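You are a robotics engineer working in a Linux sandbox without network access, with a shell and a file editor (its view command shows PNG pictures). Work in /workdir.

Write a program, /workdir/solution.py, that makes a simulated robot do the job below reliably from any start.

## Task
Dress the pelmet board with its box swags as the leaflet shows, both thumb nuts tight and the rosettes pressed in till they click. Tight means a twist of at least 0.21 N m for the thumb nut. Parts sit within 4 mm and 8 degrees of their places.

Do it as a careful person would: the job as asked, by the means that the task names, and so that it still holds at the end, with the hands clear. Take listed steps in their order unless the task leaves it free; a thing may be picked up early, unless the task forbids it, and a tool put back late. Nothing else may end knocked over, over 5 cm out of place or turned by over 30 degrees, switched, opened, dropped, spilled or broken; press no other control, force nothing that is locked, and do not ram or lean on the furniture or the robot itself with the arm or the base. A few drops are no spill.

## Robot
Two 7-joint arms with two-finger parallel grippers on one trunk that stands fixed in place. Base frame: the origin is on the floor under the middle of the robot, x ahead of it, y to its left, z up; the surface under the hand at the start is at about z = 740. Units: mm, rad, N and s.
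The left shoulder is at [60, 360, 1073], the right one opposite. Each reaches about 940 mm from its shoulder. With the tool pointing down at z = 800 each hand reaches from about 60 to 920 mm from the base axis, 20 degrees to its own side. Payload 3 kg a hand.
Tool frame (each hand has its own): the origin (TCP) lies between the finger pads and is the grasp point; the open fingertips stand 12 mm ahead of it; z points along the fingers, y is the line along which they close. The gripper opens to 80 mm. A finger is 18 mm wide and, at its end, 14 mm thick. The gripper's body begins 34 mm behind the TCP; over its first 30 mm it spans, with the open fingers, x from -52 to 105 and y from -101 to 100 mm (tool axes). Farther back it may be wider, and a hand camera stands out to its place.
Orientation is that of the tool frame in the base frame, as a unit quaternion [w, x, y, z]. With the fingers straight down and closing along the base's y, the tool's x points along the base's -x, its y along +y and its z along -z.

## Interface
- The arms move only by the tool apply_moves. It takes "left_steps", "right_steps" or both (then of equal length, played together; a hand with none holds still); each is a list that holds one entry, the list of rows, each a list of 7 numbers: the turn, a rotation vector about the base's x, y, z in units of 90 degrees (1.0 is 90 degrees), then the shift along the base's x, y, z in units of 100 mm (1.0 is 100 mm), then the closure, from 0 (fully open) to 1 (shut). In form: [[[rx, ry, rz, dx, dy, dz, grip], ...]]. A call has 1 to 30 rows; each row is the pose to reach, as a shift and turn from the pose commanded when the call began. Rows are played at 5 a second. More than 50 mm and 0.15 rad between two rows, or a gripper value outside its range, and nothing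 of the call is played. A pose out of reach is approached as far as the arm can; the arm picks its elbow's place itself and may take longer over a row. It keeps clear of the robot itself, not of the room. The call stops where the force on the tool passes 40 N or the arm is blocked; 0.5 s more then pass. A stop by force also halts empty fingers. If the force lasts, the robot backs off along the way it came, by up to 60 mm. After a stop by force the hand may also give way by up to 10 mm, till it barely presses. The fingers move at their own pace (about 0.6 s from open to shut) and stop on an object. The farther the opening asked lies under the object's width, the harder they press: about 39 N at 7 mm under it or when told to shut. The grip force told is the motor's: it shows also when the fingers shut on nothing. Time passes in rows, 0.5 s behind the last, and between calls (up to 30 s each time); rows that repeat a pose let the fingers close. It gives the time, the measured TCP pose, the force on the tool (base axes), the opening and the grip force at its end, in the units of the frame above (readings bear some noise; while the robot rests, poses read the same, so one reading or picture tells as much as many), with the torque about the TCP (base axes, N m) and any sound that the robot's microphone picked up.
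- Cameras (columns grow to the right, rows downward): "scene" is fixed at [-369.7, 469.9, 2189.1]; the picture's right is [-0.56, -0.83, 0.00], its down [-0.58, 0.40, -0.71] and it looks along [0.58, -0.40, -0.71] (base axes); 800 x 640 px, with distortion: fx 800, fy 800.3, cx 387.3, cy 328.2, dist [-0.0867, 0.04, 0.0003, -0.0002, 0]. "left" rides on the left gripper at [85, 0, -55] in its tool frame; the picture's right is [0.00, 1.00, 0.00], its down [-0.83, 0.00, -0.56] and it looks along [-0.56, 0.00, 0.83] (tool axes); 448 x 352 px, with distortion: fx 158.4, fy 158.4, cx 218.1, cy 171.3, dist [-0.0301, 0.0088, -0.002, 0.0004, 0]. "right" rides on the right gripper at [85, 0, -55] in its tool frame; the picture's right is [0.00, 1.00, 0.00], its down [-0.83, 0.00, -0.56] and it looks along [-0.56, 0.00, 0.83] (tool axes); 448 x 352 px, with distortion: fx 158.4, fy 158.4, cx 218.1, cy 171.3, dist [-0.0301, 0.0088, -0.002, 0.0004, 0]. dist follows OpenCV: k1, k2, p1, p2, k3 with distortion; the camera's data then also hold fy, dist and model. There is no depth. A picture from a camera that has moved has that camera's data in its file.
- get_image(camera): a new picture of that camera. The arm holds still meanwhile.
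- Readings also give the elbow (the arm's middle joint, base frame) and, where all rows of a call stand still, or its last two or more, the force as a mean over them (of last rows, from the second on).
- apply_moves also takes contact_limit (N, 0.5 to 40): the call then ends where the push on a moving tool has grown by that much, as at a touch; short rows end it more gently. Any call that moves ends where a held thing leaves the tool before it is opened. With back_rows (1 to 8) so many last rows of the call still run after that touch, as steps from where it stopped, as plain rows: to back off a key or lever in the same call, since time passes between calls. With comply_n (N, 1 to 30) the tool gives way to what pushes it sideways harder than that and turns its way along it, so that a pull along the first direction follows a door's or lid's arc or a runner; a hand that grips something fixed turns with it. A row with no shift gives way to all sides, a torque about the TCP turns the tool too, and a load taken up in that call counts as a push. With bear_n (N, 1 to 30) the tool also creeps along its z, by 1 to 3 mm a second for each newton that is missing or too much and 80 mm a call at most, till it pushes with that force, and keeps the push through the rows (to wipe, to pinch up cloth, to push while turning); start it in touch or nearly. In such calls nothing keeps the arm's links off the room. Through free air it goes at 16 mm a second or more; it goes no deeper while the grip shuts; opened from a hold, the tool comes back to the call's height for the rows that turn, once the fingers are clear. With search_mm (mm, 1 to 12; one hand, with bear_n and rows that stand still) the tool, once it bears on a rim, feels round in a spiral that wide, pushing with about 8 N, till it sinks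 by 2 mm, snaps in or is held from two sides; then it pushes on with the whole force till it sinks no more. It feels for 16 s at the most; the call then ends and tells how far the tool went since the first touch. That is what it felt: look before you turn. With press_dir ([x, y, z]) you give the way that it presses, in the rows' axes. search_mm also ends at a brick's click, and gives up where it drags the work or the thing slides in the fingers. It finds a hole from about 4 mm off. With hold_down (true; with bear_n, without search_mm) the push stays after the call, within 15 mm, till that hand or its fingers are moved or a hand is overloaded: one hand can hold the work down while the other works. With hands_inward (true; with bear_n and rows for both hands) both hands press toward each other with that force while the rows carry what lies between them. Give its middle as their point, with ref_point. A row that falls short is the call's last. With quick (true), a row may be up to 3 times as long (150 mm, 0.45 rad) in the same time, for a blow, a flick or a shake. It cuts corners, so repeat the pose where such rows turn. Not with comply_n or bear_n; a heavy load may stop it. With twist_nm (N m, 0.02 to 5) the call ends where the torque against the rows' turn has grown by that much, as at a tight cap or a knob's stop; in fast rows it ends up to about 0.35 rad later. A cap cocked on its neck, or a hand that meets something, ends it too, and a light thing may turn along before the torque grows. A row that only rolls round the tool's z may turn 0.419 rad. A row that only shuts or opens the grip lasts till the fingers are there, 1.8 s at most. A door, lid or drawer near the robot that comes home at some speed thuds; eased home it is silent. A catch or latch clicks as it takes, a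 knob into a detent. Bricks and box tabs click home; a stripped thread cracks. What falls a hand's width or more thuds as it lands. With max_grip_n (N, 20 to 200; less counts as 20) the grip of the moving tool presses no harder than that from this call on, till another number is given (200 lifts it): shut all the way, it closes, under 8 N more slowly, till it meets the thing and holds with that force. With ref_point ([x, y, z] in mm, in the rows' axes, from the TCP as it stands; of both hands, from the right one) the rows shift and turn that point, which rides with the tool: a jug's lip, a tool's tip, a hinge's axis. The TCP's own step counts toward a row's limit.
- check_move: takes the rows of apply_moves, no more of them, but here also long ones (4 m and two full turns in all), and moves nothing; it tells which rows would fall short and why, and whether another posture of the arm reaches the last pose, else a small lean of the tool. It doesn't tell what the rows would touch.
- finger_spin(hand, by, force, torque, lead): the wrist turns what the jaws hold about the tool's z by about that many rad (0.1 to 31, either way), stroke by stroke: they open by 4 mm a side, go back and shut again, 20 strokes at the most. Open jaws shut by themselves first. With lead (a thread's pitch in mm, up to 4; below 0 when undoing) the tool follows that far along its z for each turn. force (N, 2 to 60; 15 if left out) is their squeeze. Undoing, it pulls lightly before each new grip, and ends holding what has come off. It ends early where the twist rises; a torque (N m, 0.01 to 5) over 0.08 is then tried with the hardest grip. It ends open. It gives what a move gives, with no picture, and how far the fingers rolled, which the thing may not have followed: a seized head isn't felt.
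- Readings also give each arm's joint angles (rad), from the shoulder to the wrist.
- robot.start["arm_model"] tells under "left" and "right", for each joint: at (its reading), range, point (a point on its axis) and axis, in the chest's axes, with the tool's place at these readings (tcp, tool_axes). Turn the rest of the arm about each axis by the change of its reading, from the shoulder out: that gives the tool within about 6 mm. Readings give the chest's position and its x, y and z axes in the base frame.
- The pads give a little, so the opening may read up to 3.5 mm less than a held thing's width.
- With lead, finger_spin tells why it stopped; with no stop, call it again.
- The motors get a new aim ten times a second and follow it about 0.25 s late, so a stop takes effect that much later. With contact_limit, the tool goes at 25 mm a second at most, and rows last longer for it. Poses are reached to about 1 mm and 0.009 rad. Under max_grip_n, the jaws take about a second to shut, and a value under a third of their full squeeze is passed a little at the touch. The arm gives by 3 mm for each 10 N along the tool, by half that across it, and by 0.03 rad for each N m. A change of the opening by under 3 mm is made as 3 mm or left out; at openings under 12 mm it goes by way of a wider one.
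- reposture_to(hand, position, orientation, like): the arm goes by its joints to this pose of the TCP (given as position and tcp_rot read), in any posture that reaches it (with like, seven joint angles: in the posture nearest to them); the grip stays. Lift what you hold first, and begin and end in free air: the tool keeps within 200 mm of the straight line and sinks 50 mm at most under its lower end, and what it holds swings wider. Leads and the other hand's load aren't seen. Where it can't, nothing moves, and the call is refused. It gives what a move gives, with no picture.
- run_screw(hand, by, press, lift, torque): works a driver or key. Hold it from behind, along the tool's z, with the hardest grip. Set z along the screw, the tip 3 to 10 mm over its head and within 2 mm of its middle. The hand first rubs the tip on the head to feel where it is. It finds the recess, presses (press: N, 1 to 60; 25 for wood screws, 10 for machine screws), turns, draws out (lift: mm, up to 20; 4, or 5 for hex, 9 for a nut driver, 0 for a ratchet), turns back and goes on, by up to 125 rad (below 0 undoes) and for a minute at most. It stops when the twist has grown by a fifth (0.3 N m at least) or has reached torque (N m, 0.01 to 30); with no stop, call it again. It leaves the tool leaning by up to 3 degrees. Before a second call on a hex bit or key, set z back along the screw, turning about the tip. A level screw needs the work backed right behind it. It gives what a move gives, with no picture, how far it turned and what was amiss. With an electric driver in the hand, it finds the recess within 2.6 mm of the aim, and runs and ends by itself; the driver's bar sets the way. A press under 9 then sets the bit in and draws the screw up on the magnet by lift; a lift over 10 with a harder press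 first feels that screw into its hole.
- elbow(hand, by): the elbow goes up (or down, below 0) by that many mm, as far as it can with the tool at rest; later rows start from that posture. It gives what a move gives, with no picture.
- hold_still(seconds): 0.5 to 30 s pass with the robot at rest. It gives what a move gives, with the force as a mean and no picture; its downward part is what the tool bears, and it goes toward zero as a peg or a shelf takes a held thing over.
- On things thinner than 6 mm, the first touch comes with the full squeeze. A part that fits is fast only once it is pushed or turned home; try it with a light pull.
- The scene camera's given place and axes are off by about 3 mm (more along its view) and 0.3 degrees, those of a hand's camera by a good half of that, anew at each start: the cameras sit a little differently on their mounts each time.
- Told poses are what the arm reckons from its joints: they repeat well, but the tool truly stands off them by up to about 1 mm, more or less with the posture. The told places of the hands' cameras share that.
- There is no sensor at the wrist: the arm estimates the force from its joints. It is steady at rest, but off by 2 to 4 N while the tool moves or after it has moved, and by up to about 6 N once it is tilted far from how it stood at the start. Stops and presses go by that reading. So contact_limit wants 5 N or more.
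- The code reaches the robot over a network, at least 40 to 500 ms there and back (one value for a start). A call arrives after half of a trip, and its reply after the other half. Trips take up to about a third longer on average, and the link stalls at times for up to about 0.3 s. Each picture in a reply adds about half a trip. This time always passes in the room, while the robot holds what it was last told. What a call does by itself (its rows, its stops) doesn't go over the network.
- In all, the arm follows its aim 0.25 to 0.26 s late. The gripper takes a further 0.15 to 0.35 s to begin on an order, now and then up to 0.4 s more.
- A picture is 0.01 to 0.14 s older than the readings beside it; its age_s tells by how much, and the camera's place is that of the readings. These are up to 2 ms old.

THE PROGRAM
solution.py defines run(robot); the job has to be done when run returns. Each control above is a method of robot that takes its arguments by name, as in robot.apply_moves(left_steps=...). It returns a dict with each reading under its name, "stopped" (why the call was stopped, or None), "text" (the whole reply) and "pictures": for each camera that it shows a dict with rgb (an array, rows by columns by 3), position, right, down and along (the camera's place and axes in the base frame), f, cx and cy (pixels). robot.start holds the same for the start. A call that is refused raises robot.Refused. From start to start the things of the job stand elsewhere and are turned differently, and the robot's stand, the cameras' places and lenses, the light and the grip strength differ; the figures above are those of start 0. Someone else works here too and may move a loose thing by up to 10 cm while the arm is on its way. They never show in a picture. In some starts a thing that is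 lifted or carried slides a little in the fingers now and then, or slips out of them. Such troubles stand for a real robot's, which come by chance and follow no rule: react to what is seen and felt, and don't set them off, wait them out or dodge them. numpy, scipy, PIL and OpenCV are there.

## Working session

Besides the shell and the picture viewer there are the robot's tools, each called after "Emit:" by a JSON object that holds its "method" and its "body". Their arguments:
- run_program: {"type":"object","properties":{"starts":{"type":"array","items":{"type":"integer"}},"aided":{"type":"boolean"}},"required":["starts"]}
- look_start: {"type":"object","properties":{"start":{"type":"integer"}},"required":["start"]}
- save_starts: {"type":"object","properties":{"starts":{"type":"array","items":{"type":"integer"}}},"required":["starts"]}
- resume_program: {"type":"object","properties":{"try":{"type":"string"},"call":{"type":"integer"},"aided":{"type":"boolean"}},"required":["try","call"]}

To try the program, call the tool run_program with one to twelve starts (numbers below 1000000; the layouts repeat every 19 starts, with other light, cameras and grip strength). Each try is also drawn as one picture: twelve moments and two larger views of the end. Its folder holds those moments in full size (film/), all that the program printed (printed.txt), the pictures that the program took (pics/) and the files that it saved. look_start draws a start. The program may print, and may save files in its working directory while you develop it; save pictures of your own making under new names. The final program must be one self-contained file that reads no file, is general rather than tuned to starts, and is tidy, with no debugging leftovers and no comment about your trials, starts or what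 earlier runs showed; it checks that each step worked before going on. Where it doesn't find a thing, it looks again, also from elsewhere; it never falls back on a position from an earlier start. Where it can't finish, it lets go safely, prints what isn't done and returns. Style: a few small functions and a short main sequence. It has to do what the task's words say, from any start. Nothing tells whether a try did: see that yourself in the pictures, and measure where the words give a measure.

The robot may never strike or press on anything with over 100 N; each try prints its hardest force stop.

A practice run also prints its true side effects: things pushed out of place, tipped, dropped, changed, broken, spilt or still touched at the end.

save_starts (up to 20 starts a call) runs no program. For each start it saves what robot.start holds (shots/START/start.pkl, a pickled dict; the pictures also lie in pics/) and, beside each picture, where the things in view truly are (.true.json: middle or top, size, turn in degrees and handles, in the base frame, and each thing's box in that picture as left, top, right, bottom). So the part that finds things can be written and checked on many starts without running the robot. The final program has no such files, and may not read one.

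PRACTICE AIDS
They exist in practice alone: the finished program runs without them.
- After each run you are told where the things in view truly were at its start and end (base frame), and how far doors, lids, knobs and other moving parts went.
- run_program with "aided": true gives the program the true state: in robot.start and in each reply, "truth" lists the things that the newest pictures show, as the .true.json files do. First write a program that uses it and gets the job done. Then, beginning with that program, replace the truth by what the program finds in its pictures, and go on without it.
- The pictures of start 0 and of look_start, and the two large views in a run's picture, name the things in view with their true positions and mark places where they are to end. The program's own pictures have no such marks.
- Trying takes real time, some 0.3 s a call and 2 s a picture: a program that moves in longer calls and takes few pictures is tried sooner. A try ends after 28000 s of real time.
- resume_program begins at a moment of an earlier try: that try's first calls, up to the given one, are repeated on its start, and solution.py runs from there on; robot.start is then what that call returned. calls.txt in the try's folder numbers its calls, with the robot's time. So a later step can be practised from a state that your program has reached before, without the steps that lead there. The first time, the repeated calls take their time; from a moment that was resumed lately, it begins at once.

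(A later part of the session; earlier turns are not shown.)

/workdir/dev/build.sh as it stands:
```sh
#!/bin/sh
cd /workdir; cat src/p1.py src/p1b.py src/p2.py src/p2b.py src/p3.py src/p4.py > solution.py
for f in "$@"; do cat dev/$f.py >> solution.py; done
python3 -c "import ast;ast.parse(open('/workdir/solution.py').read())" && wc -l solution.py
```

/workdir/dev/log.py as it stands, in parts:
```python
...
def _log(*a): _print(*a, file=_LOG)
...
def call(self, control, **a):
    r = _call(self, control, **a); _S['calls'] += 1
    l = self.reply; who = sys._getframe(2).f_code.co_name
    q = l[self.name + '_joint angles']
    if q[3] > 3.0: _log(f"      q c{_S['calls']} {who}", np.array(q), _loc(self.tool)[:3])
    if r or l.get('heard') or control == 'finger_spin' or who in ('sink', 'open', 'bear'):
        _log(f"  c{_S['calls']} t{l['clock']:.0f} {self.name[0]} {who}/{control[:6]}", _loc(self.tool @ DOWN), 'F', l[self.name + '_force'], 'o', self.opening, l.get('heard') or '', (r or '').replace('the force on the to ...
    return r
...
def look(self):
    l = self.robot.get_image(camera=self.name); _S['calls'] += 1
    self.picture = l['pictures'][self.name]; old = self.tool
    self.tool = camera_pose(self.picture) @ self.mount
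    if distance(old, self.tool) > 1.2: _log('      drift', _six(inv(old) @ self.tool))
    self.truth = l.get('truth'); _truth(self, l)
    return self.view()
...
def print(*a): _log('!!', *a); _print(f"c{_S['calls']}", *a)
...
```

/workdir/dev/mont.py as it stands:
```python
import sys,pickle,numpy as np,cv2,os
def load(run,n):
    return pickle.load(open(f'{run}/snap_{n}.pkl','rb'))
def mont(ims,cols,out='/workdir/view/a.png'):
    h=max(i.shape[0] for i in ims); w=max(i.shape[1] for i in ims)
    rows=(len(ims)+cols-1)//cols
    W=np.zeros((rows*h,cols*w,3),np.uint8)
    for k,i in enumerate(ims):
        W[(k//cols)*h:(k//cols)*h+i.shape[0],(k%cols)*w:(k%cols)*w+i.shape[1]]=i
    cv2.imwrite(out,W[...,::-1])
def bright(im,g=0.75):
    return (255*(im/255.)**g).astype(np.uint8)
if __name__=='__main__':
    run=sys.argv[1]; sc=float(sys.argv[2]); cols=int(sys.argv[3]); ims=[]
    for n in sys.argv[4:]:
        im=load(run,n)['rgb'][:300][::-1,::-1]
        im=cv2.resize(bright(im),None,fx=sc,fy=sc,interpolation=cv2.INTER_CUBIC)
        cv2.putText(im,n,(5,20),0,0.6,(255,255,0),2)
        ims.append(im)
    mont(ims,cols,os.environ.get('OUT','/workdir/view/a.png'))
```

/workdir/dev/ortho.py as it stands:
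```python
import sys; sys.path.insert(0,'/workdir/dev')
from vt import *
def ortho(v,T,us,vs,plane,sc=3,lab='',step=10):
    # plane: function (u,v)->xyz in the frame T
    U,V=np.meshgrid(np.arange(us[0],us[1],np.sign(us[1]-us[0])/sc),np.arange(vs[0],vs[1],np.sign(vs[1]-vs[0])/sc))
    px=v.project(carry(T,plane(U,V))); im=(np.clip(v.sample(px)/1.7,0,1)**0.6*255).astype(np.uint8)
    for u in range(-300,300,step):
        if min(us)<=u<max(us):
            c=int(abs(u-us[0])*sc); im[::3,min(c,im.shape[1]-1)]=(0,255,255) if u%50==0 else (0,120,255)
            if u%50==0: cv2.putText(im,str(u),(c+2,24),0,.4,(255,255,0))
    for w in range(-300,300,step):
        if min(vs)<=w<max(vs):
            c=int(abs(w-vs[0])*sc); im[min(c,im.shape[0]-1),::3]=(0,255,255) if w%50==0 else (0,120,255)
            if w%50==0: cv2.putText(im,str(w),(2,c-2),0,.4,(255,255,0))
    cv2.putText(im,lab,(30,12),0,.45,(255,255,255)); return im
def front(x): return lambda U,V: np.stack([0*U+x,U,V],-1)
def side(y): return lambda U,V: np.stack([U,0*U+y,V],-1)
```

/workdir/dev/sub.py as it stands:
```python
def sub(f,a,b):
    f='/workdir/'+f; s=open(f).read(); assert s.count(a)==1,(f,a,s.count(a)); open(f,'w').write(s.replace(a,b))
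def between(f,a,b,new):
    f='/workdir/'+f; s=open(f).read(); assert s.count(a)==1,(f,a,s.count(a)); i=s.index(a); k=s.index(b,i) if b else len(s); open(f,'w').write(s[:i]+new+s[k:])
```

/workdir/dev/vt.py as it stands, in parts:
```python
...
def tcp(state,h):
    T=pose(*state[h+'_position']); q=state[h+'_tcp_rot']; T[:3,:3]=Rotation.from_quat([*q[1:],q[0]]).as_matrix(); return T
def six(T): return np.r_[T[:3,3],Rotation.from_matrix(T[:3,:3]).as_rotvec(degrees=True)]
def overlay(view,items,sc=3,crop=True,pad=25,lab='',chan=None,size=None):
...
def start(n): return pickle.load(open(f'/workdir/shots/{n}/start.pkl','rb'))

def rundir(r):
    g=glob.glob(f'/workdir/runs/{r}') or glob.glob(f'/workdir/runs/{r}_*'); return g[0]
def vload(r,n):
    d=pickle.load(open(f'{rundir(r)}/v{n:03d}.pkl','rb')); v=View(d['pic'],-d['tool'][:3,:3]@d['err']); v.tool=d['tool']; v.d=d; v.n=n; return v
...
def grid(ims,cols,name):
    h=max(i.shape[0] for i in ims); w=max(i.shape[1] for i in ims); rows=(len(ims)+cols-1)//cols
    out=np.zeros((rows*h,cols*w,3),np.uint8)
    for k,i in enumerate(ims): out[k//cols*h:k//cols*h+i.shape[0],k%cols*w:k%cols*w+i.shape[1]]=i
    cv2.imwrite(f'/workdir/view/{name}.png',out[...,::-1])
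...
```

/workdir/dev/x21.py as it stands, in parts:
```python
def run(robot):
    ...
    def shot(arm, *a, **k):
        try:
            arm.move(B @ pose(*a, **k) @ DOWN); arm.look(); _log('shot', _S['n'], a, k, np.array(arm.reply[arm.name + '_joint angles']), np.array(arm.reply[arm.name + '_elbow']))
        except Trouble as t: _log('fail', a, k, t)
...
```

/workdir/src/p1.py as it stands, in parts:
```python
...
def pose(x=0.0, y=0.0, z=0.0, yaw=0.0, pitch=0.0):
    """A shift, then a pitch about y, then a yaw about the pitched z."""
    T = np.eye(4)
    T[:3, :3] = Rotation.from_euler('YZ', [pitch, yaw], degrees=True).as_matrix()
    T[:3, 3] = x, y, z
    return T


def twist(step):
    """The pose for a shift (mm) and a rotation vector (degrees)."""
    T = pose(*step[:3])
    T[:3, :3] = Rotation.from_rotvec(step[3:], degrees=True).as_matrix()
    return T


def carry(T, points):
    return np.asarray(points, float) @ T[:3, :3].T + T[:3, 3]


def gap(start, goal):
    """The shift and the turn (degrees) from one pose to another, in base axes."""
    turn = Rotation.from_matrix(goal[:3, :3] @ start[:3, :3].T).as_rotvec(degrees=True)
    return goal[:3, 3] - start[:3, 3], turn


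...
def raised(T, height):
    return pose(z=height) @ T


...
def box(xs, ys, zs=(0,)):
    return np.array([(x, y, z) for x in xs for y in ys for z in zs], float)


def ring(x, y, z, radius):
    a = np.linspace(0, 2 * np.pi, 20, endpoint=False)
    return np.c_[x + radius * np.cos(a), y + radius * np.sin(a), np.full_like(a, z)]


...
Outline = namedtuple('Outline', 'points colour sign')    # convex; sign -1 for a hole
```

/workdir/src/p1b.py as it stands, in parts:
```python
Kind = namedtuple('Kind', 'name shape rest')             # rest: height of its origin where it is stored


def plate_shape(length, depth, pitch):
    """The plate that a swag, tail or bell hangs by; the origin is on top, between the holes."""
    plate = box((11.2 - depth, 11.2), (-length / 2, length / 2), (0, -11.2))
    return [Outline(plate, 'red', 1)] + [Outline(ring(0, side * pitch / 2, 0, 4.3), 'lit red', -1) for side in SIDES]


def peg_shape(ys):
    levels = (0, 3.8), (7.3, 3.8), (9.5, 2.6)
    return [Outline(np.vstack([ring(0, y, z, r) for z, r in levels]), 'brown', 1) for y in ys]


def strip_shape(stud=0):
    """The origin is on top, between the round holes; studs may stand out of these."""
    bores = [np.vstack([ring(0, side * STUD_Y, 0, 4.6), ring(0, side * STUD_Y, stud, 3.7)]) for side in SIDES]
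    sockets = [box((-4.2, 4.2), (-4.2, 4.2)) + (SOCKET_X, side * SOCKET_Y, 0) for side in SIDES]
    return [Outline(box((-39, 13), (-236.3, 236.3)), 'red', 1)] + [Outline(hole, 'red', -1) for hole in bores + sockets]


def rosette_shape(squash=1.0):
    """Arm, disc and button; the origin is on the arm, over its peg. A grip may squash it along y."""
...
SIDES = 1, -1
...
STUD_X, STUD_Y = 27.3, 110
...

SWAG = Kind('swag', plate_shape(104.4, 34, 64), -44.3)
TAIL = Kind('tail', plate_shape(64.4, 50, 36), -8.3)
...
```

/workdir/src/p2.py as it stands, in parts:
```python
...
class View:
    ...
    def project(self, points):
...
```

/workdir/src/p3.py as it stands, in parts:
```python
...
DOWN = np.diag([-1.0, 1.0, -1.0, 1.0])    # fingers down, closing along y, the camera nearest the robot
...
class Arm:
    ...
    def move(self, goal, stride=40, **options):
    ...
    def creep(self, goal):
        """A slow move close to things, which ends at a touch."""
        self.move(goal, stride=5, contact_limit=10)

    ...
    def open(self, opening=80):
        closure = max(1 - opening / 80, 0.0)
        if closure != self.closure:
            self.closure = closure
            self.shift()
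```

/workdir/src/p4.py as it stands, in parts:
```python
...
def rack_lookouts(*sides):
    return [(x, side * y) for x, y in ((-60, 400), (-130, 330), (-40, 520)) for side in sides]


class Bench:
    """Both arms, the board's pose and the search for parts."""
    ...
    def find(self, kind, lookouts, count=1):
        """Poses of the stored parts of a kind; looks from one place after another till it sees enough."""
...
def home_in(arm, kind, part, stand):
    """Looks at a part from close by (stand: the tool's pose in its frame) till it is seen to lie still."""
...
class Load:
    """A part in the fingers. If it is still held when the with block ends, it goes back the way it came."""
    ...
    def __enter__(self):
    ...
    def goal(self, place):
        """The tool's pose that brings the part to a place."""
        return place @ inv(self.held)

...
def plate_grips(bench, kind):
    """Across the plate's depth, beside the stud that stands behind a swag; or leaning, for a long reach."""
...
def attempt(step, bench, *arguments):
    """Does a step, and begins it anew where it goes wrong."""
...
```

View /workdir/view/a.png

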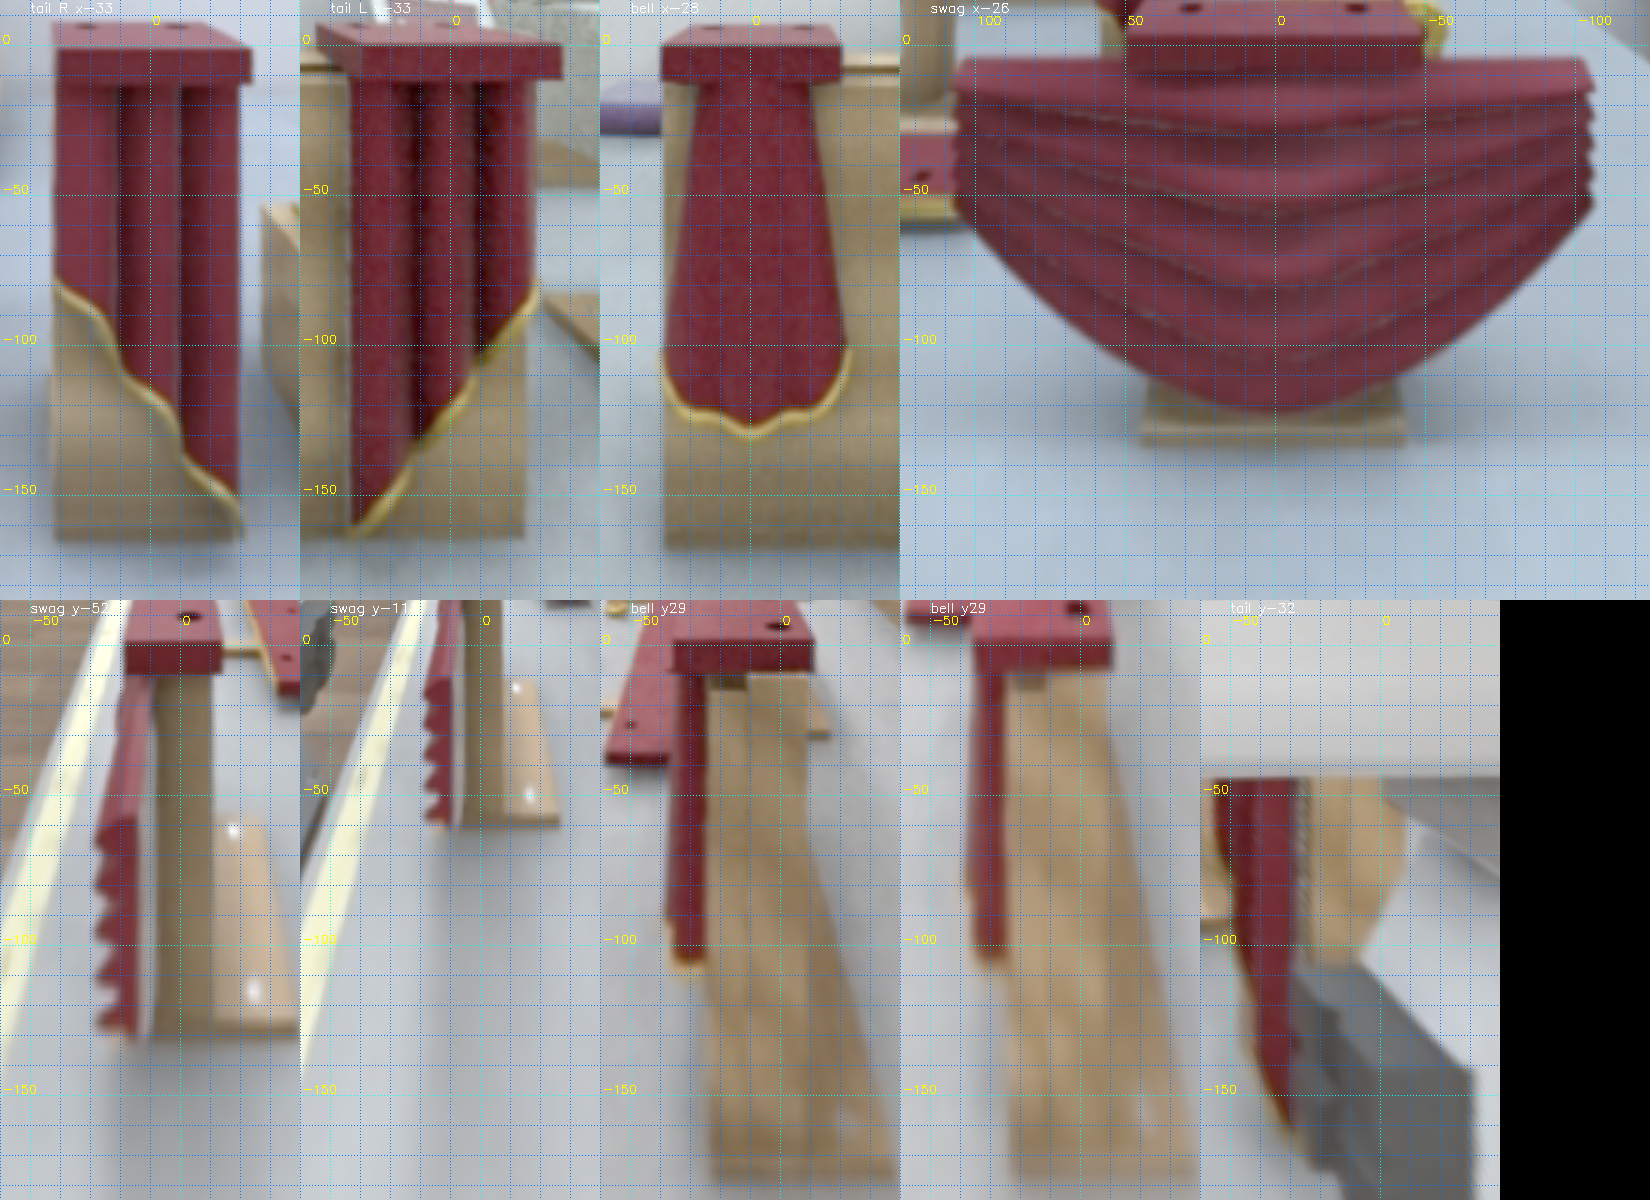

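```bash
cd /workdir
python3 - <<'E'
import sys; sys.path.insert(0,'dev')
from vt import *
s=start(9)
for h in ('left','right'):
    m=s['arm_model'][h]
    for k,v in m.items(): print(h,k,np.array(v).round(3).tolist() if k!='joints' else v)
print(s['chest position'],s['chest axes'])
E
```

```text
left at [0.098, 0.049, 0.066, 1.75, -0.003, 1.343, 0.165]
left range [[-2.862, 2.862], [-1.728, 1.728], [-2.862, 2.862], [0.105, 3.037], [-2.862, 2.862], [-0.576, 3.124], [-3.648, 2.077]]
left point [[60.0, 360.0, 0.0], [60.0, 360.0, 0.0], [75.4, 358.5, 315.6], [156.7, 345.0, 311.6], [544.1, 280.6, 305.3], [544.1, 280.6, 305.3], [630.9, 266.1, 198.3]]
left axis [[0.0, 0.0, -1.0], [0.098, 0.995, 0.0], [-0.049, 0.005, -0.999], [0.164, 0.986, -0.003], [-0.961, 0.16, 0.226], [0.165, 0.986, 0.0], [-0.0, 0.0, 1.0]]Traceback (most recent call last):
  File "<stdin>", line 6, in <module>
numpy._core._exceptions._UFuncOutputCastingError: Cannot cast ufunc 'multiply' output from dtype('float64') to dtype('bool') with casting rule 'same_kind'
```

```bash
cd /workdir; python3 - <<'E'
import sys; sys.path.insert(0,'dev')
from vt import *
s=start(9)
m=s['arm_model']['right']
print(m.keys()); print(m['tcp'],m['tool_axes'], m['axis'], m['at'],m['range']); print(tcp(s,'right'))
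print([k for k in s['arm_model']])
E
cat > dev/x23.py <<'E'

from scipy.optimize import least_squares
def fk(arm, q):
    m = arm.robot.start['arm_model'][arm.name]; s = arm.robot.start
    T = pose(*s['chest position']); T[:3, :3] = np.transpose(s['chest axes'])
    for p, a, d in zip(m['point'], m['axis'], np.subtract(q, m['at'])):
        T = T @ twist(np.r_[p, np.degrees(d) * np.array(a)]) @ pose(*np.negative(p))
    E = pose(*m['tcp']); E[:3, :3] = np.transpose(m['tool_axes'])
    return T @ E
def ik(arm, goal):
    m = arm.robot.start['arm_model'][arm.name]; lo, hi = np.transpose(m['range']); home = np.array(m['at']); best = None
    for roll in (-2.4, 1):
        r = least_squares(lambda q: np.r_[np.concatenate(gap(fk(arm, q), goal)), 0.3 * (q - home)[:6]], np.r_[home[:6], roll], bounds=(lo + .15, hi - .15), max_nfev=30)
        if best is None or r.cost < best.cost: best = r
    return best.x, norm(best.fun[:6])
def swing(arm, goal):
    q, e = ik(arm, goal); _log('ik', arm.name, q, e)
    try:
        r = arm.call('reposture_to', hand=arm.name, position=goal[:3, 3].tolist(), orientation=np.roll(Rotation.from_matrix(goal[:3, :3]).as_quat(), 1).tolist(), like=q.tolist())
        _log('   ->', np.array(arm.reply[arm.name + '_joint angles']), np.concatenate(gap(arm.tool, goal)), arm.reply['clock'], arm.reply['text'][:200].replace('\n', ' | '))
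    except arm.robot.Refused as e: _log('refused', e)
def frame(origin, z, y):
    T = pose(*origin); z = np.array(z, float); y = np.array(y, float); T[:3, :3] = np.transpose([np.cross(y, z), y, z]); return T
def both(bench):
    for arm in bench.arms: arm.look()
    bench.arms[0].robot.get_image(camera='scene')
def run(robot):
    bench = Bench(robot); attempt(survey, bench)
    right, left = bench.arms
    part, = bench.find(TAIL, rack_lookouts(1))
    grip = plate_grips(bench, TAIL)[1][1]
    part = home_in(left, TAIL, part, raised(grip, 45))
    load = Load(left, TAIL, part, grip).__enter__()
    load.carry(part @ pose(-68, 0, 25), part @ pose(-100, 0, 250))
    g2 = frame((-32, 0, -65), (1, 0, 0), (0, 1, 0))
    if g2[2, 0] > 0: g2 = g2 @ pose(yaw=180)
    s = np.sqrt(.5)
    want = [(0.3, -s, -s), (0.3, s, -s)]
    R = Rotation.align_vectors(want, [grip[:3, 2], g2[:3, 2]])[0].as_matrix()
    meet = pose(600, 0, 1150); meet[:3, :3] = R
    swing(left, meet @ grip)
    swing(right, meet @ g2 @ pose(z=-90))
    both(bench)
    right.move(meet @ g2 @ pose(z=-40)); both(bench)
    right.creep(meet @ g2); right.open(0); both(bench)
    left.open(); both(bench); left.move(left.tool @ pose(z=-50)); both(bench)
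    left.creep(meet @ grip); left.open(0); right.open(); both(bench); right.move(right.tool @ pose(z=-90)); both(bench)
    swing(right, pose(*right.shoulder + (340, -200, 110)) @ DOWN)
    swing(left, part @ pose(-100, 0, 250) @ grip); both(bench)
E
dev/build.sh log x23
```

```text
dict_keys(['at', 'range', 'point', 'axis', 'slides', 'tcp', 'tool_axes'])
[501.6, -198.4, 152.6] [[-1.0, 0.0007, 0.0017], [0.0007, 1.0, -0.0006], [-0.0017, -0.0006, -1.0]] [[0.0, 0.0, 1.0], [-0.1444, 0.9895, 0.0], [-0.2804, -0.0409, 0.959], [-0.3084, 0.95, -0.0497], [0.9456, 0.3004, -0.1251], [-0.3028, 0.953, -0.0001], [-0.0017, -0.0006, -1.0]] [0.14486, -0.28728, 0.1761, 1.97955, 0.04992, 1.44723, 0.3084] [[-2.86234, 2.86234], [-1.72788, 1.72788], [-2.86234, 2.86234], [0.10472, 3.03687], [-2.86234, 2.86234], [-0.57596, 3.12414], [-3.64774, 2.07694]]
[[  -1.     0.    -0.   501.6]
 [   0.     1.     0.  -198.4]
 [   0.     0.    -1.  1225.5]
 [   0.     0.     0.     1. ]]
['left', 'right']
966 solution.py
```

Emit:
{"method": "run_program", "body": {"starts": [9], "aided": true}}

```text
start 9: the program ran to its end; ended at 69 s after 56 calls; force stops 0; side effects: pm tail l is still touched; picture: runs/044_start9/film.png
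truly, at the start (base frame, mm): sample swag middle [587.0, 235.0, 815.0], turned -90.0 degrees; sample swag middle [587.0, -535.0, 815.0], turned -90.0 degrees; pleated tail middle [733.0, 160.0, 832.0], turned -90.0 degrees; pleated tail middle [733.0, -460.0, 832.0], turned -90.0 degrees; fabric bell middle [732.0, 260.0, 858.0], turned -90.0 degrees; cover strip middle [685.0, -147.0, 756.0], turned -89.0 degrees; thumb nut middle [598.0, -89.0, 747.0], turned -63.0 degrees; gold rosette middle [761.0, -554.0, 814.0], turned -90.0 degrees; thumb nut middle [617.0, -241.0, 747.0], turned -79.0 degrees; gold rosette middle [761.0, -626.0, 814.0], turned -90.0 degrees
truly, at the end (base frame, mm): sample swag middle [587.0, 235.0, 815.0], turned -90.0 degrees; sample swag middle [587.0, -535.0, 815.0], turned -90.0 degrees; pleated tail middle [634.0, 158.0, 1082.0], turned -90.0 degrees; pleated tail middle [733.0, -460.0, 832.0], turned -90.0 degrees; fabric bell middle [732.0, 260.0, 858.0], turned -90.0 degrees; cover strip middle [685.0, -147.0, 756.0], turned -89.0 degrees; thumb nut middle [598.0, -89.0, 747.0], turned -63.0 degrees; gold rosette middle [761.0, -554.0, 814.0], turned -90.0 degrees; thumb nut middle [617.0, -241.0, 747.0], turned -79.0 degrees; gold rosette middle [761.0, -626.0, 814.0], turned -90.0 degrees
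```

```bash
cd /workdir; tail -n +9 runs/044_start9/log.txt | grep -v TRUTH | cut -c1-260 | head -40; ls runs/044_start9/pics | grep scene.png | head -20; python3 - <<'E'
import sys; sys.path.insert(0,'dev')
from vt import *
n=len(glob.glob(rundir('044_start9')+'/v*.pkl'))
ims=[overlay(vload('044_start9',k),[],crop=False,sc=1,lab=f'v{k}') for k in (n-15,n-14,n-11,n-10,n-7,n-6)]
sc=sorted(glob.glob('runs/044_start9/pics/*scene.png'))
for f in (sc[-8],sc[-6],sc[-4]): ims.append(cv2.imread(f)[50:350,200:648,::-1].copy())
grid(ims,3,'a')
E
```

```text
  c14 t26 l open/apply_ [ -3.28 309.14  42.42   0.15   0.15 -89.32] F [1.1, -0.7, -1.1] o 66.0   
  c16 t31 l open/apply_ [ -4.38 309.56  -1.88  -0.23  -0.23 -89.81] F [0.5, -0.4, -1.0] o 49.3   
ik left [ 0.29 -0.    0.26  2.05  1.    0.58 -0.34] 0.004084767974360018
   -> [ 0.23  0.    0.32  2.05  0.99  0.58 -0.34] [-0.19  0.48 -0.06  0.01 -0.12  0.02] 38.8 clock: 38.8 | left_position: [595.0, -6.7, 1162.3] | left_tcp_rot: [0.183, 0.076, 0.905, -0.375] | left_force: [2.3, -0.2, -1.0] | left_ft_torque: [-0.07, 0.04, -0.22]
ik right [ 0.17 -0.21  0.1   2.2   1.    0.83 -2.06] 0.0029434479412117015
   -> [ 0.15 -0.21  0.12  2.2   1.    0.84 -2.05] [ 0.06  0.07  0.    0.05 -0.21 -0.  ] 41.7 clock: 41.7 | left_position: [595.0, -6.2, 1162.1] | left_tcp_rot: [0.184, 0.076, 0.905, -0.375] | left_force: [3.2, 0.2, -1.1] | left_ft_torque: [-0.28, 0.13, -0.43] 
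  c28 t49 r open/apply_ [-127.32   81.74  203.8    18.28  -52.65   93.01] F [-3.6, -2.3, 0.9] o 64.0   
      drift [-1.43  0.44  0.03 -0.09 -0.39 -0.12]
  c31 t51 l open/apply_ [-142.23  143.78  238.73  -44.32  -21.97   -9.06] F [2.8, 0.2, -0.3] o 80.1   
  c38 t58 l open/apply_ [-142.93  143.57  238.33  -44.3   -21.72   -8.58] F [1.7, 0.6, -0.6] o 49.3   
  c39 t60 r open/apply_ [-126.92   81.24  204.     18.28  -52.64   92.84] F [-0.6, -1.2, -1.6] o 80.1   
ik right [-0.26 -0.54 -0.22  2.3  -0.11  1.37 -0.42] 0.0008228685842223245
   -> [-0.26 -0.54 -0.22  2.3  -0.11  1.37 -0.42] [-0.2   0.5   0.1   0.11  0.11  0.11] 65.7 clock: 65.7 | left_position: [594.1, -6.6, 1162.4] | left_tcp_rot: [0.183, 0.074, 0.906, -0.375] | left_force: [1.7, 0.2, -1.3] | left_ft_torque: [-0.31, 0.01, -0.24] 
ik left [ 0.2   0.14  0.15  1.63 -0.02  1.37 -1.22] 0.000420320034133993
   -> [ 0.13  0.15  0.22  1.62 -0.03  1.38 -1.22] [-0.22 -0.38  0.06 -0.03 -0.16  0.14] 68.5 clock: 68.5 | left_position: [633.6, 159.8, 1171.8] | left_tcp_rot: [-0.001, 0.708, 0.706, -0.001] | left_force: [-0.2, -2.1, -1.5] | left_ft_torque: [0.26, -0.2, -0.0
000_scene.png
031_scene.png
035_scene.png
040_scene.png
044_scene.png
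048_scene.png
055_scene.png
059_scene.png
065_scene.png
```

View /workdir/view/a.png

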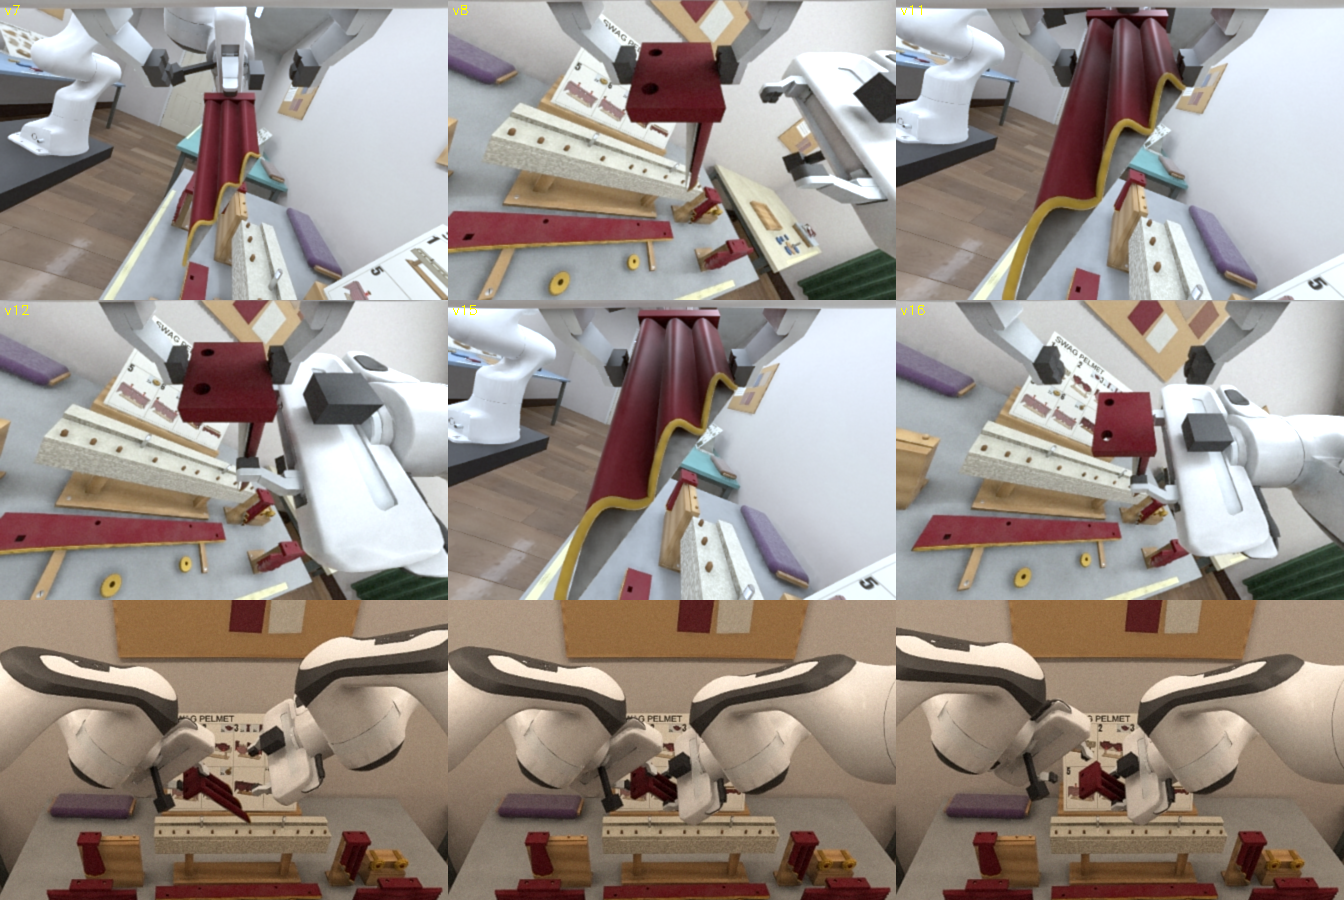

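```bash
cd /workdir
python3 - <<'E'
import sys; sys.path.insert(0,'dev')
from ortho import *
L=lambda n: vload('041_start9',n)
B=L(6).d['board']
# furniture: plan views
v=vload('043_start209',34); B2=v.d['board']
print([ (n,six(inv(B)@inv(L(n).to_camera))[:3].round(0).tolist()) for n in range(5,25)])
def plan(z): return lambda U,V: np.stack([V,U,0*U+z],-1)
ims=[ortho(L(7),B,(-100,-520),(50,-200),front(-13),lab='x-13',sc=2),ortho(L(7),B,(-100,-520),(120,-130),plan(-170),lab='z-170',sc=2)]
ims2=[ortho(L(17),B,(-200,220),(50,-200),side(-500),lab='y-500',sc=2),ortho(L(22),B,(-200,220),(50,-200),side(440),lab='y440',sc=2)]
cv2.imwrite('view/a.png',np.vstack([np.hstack(ims),np.hstack(ims2)])[...,::-1])
E
```

```text
[(5, [-215.0, -279.0, 178.0]), (6, [-191.0, -269.0, -21.0]), (7, [-191.0, -270.0, 29.0]), (8, [-140.0, -438.0, 55.0]), (9, [-79.0, -439.0, -25.0]), (10, [-140.0, -438.0, 84.0]), (11, [-351.0, -384.0, 41.0]), (12, [-301.0, -626.0, 99.0]), (13, [-122.0, -625.0, 117.0]), (14, [-141.0, -615.0, 38.0]), (15, [-226.0, -559.0, 157.0]), (16, [19.0, -646.0, 117.0]), (17, [18.0, -645.0, 27.0]), (18, [-214.0, 399.0, 204.0]), (19, [-169.0, 399.0, 19.0]), (20, [-159.0, 480.0, -1.0]), (21, [-144.0, 539.0, 154.0]), (22, [-21.0, 624.0, 65.0]), (23, [-21.0, 625.0, 155.0]), (24, [-349.0, 385.0, 78.0])]
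```

View /workdir/view/a.png

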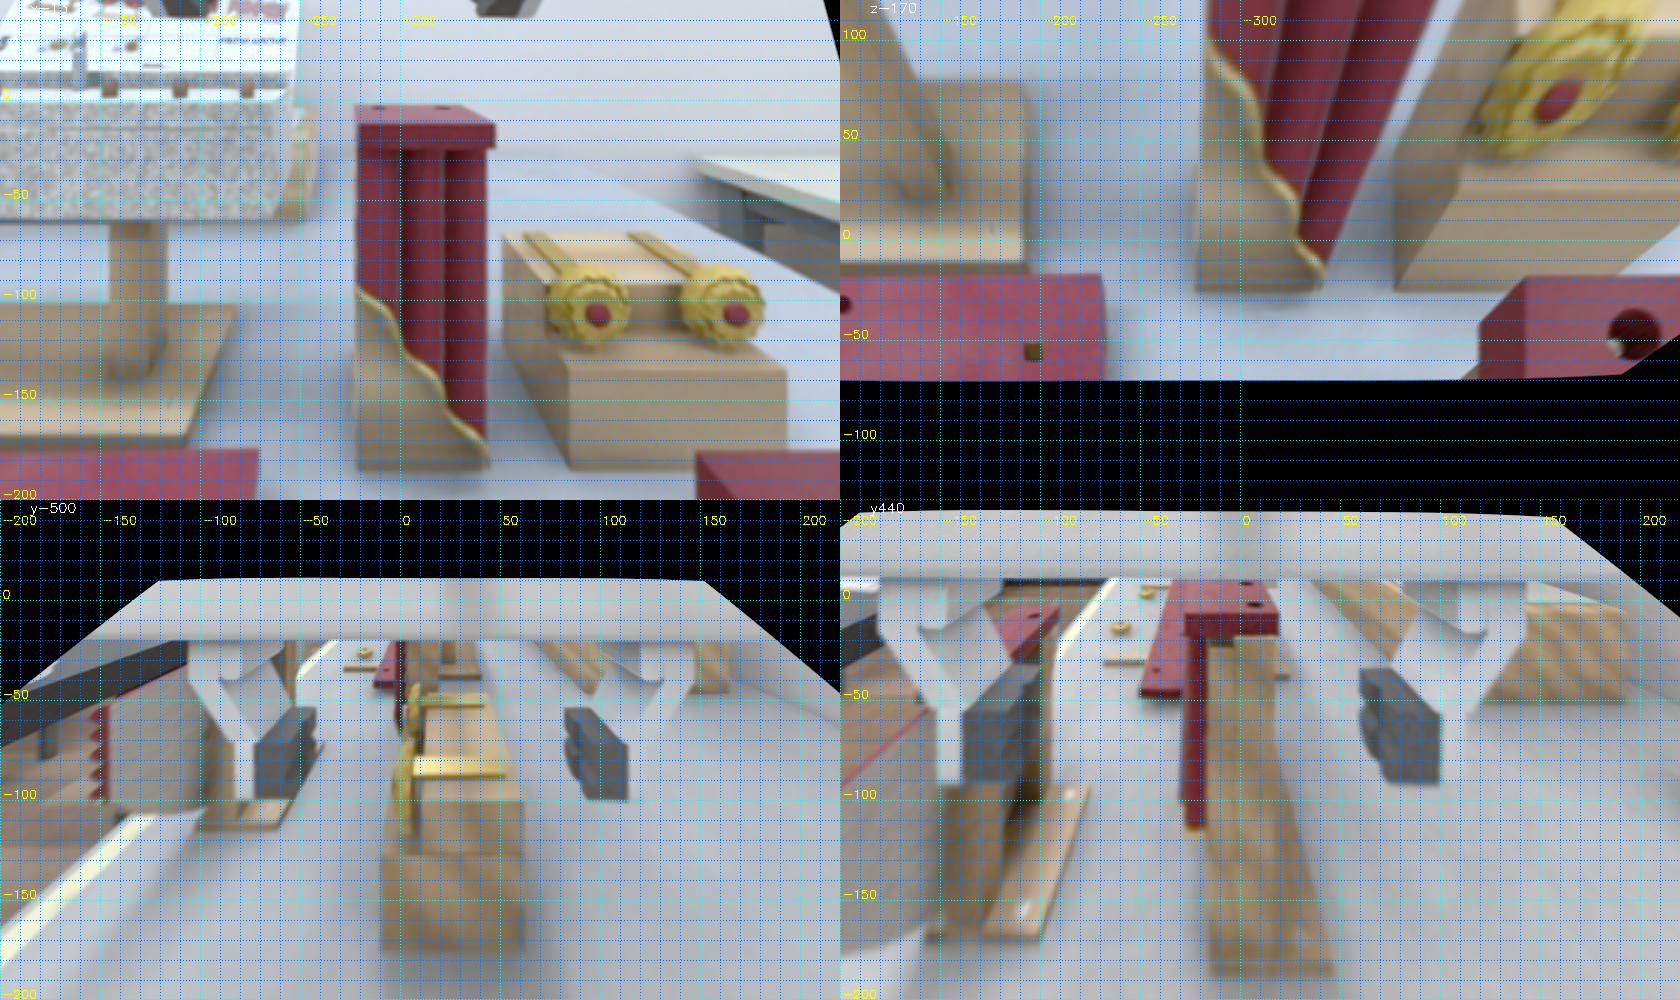

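```bash
cd /workdir; cp -r src src_ctx7_start; python3 - <<'E'
import sys; sys.path.insert(0,'dev')
from sub import *
sub('src/p1b.py',"""Kind = namedtuple('Kind', 'name shape rest')             # rest: height of its origin where it is stored
""","""# rest: the height of its origin where it is stored. body and rack: convex solids. lining: its pale back.
Kind = namedtuple('Kind', 'name shape rest body lining rack', defaults=(None, ()))
""")
between('src/p1b.py',"def plate_shape(","def peg_shape",'''def drapery(name, rest, length, depth, pitch, drape, rack):
    """A swag, tail or bell. The origin is on top of the plate that it hangs by, between the holes."""
    plate = box((11.2 - depth, 11.2), (-length / 2, length / 2), (0, -11.2))
    holes = [Outline(ring(0, side * pitch / 2, 0, 4.3), 'lit red', -1) for side in SIDES]
    lining = drape[drape[:, 0] > drape[:, 0].max() - 0.1]
    return Kind(name, [Outline(plate, 'red', 1)] + holes, rest, [drape, plate], lining, rack)


def slab(xs, corners):
    return np.array([(x, y, z) for x in xs for y, z in corners], float)


''')
between('src/p1b.py',"SWAG = Kind(","PAD_RIM",'''TABLE_Z = -184.6

SWAG_RIM = [(-110, -11), (110, -11)] + [(y, y * y / 163 - 132) for y in np.linspace(-110, 110, 9)]
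BELL_CONE = np.array([(-25 - depth * np.sin(a), width * np.cos(a), z) for a in np.linspace(0, np.pi, 5)
                      for depth, width, z in ((11, 18, -11), (16, 31, -111))])
SWAG_RACK = [box((-11, 11), (y - 11, y + 11), (0, -141)) for y in (-32, 32)] + [box((-11, 35), (-45, 45), (-132, -141))]
TALL_RACK = [box((-24, 11), (-32, 32), (0, -177)), box((-24, 32), (-32, 32), (-160, -177))]

SWAG = drapery('swag', -44.3, 104.4, 34, 64, slab((-29, -15), SWAG_RIM), SWAG_RACK)
BELL = drapery('bell', -8.3, 58, 48.4, 36, BELL_CONE, TALL_RACK)
TAILS = {side: drapery('tail', -8.3, 64.4, 50, 36, slab((-37, -24), [(-32, -11), (32, -11), (32 * side, -168),
                                                                     (-32 * side, -79)]), TALL_RACK) for side in SIDES}
STRIP = Kind('cover strip', strip_shape(), -164, [box((-39, 13), (-236, 236), (0, -11))])
NUT = Kind('thumb nut', [Outline(np.vstack([ring(0, 0, 0, 14.7), ring(0, 0, -9, 14.7)]), 'gold', 1),
                         Outline(ring(0, 0, 0, 3.8), 'lit gold', -1)], -171,
           [np.vstack([ring(0, 0, z, 14.7)[::2] for z in (0, -12)])])
ROSETTE = Kind('rosette', rosette_shape(), -102.3, [box((-45, 7.4), (-6.9, 6.9), (0, -3)), rosette_shape()[1].points[::2]],
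               rack=[box((-56, 16), (-36, 36), (-30, -83)), box((-38, 16), (-36, 36), (-3, -83))])

# The table, the board, its stand and the battens that the strip lies on.
FIXTURES = [box((-229, 600), (-700, 650), (TABLE_Z - 60, TABLE_Z)), box((-13, 70), (-238, 238), (-60, 12)),
            box((-12, 78), (-193, 193), (TABLE_Z, -169))]
FIXTURES += [box(xs, (side * y - half, side * y + half), zs) for side in SIDES for xs, y, half, zs in (
    ((20, 46), 140, 13, (-169, -60)), ((-144, -28), 146, 11, (TABLE_Z, -175)), ((23, 32), STUD_Y, 4, (12, 39)))]

''')
E
cat > src/p2c.py <<'E'


def paint(views, kind, poses):
    """For each view and pose, a picture of where the part would show its colour."""
    for number, view in enumerate(views):
        drape, *rest = [np.int32(16 * view.project(carry(poses, solid))) for solid in kind.body]
        layers = [(1, drape)] + [(1, solid) for solid in rest]
        if kind.lining is not None:
            behind = inv(view.to_camera @ poses)[:, 0, 3] > kind.lining[0, 0]
            layers.insert(1, (0, np.int32(16 * view.project(carry(poses, kind.lining))) * behind[:, None, None]))
        for index in range(len(poses)):
            canvas = np.zeros(view.rgb.shape[:2], np.uint8)
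            for value, corners in layers:
                cv2.fillConvexPoly(canvas, cv2.convexHull(corners[index]), value, shift=4)
            yield number, index, canvas
E
sed -i 's/    return np.asarray(points, float) @ T\[:3, :3\].T + T\[:3, 3\]/    return np.asarray(points, float) @ T[..., :3, :3].swapaxes(-1, -2) + T[..., None, :3, 3]/' src/p1.py; grep -n "carry(" src/*.py | grep -v "load.carry" | cut -c1-150 | head -40
```

```text
src/p1.py:32:def carry(T, points):
src/p2.py:41:        c = carry(self.to_camera, points)
src/p2.py:64:    pixels = view.project(carry(T, outline.points))
src/p2.py:73:    along = view.project(carry(T, points + ways / 10)) - view.project(carry(T, points))
src/p2.py:81:    pixels = view.project(carry(T, points))
src/p2.py:104:            pixels = view.project(carry(T, points))
src/p2.py:105:            slope = 10 * np.array([((view.project(carry(N, points)) - pixels) * normals).sum(1) for N in nudged])
src/p2b.py:7:        corners = np.int32(16 * (carry(pose(yaw=yaw), outline.points)[:, 1::-1] / cell + half))
src/p2b.py:17:    tint = np.float32(view.tint(carry(frame, grid), shape[0].colour))
src/p2c.py:6:        drape, *rest = [np.int32(16 * view.project(carry(poses, solid))) for solid in kind.body]
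src/p2c.py:10:            layers.insert(1, (0, np.int32(16 * view.project(carry(poses, kind.lining))) * behind[:, None, None]))
src/p4.py:126:        self.width = np.ptp(carry(self.held, kind.shape[0].points)[:, 1])
src/p4.py:152:    def carry(self, *places):
src/p4.py:180:        shapes = [[o._replace(points=carry(self.held, o.points)) for o in shape] for shape in self.shapes]
src/p4.py:185:                slide = norm(carry(best.pose, shape[0].points) - carry(tool, shape[0].points), axis=1).max()
src/p4.py:194:        return carry(inv(seat) @ self.arm.tool @ self.held, box([0], (-span, span)))[:, 2].max()
src/p4.py:259:        return np.mean(view.tint(carry(nut @ pose(yaw=yaw), prints)[None], 'brown') ** 3) + abs(yaw) / 2000
```

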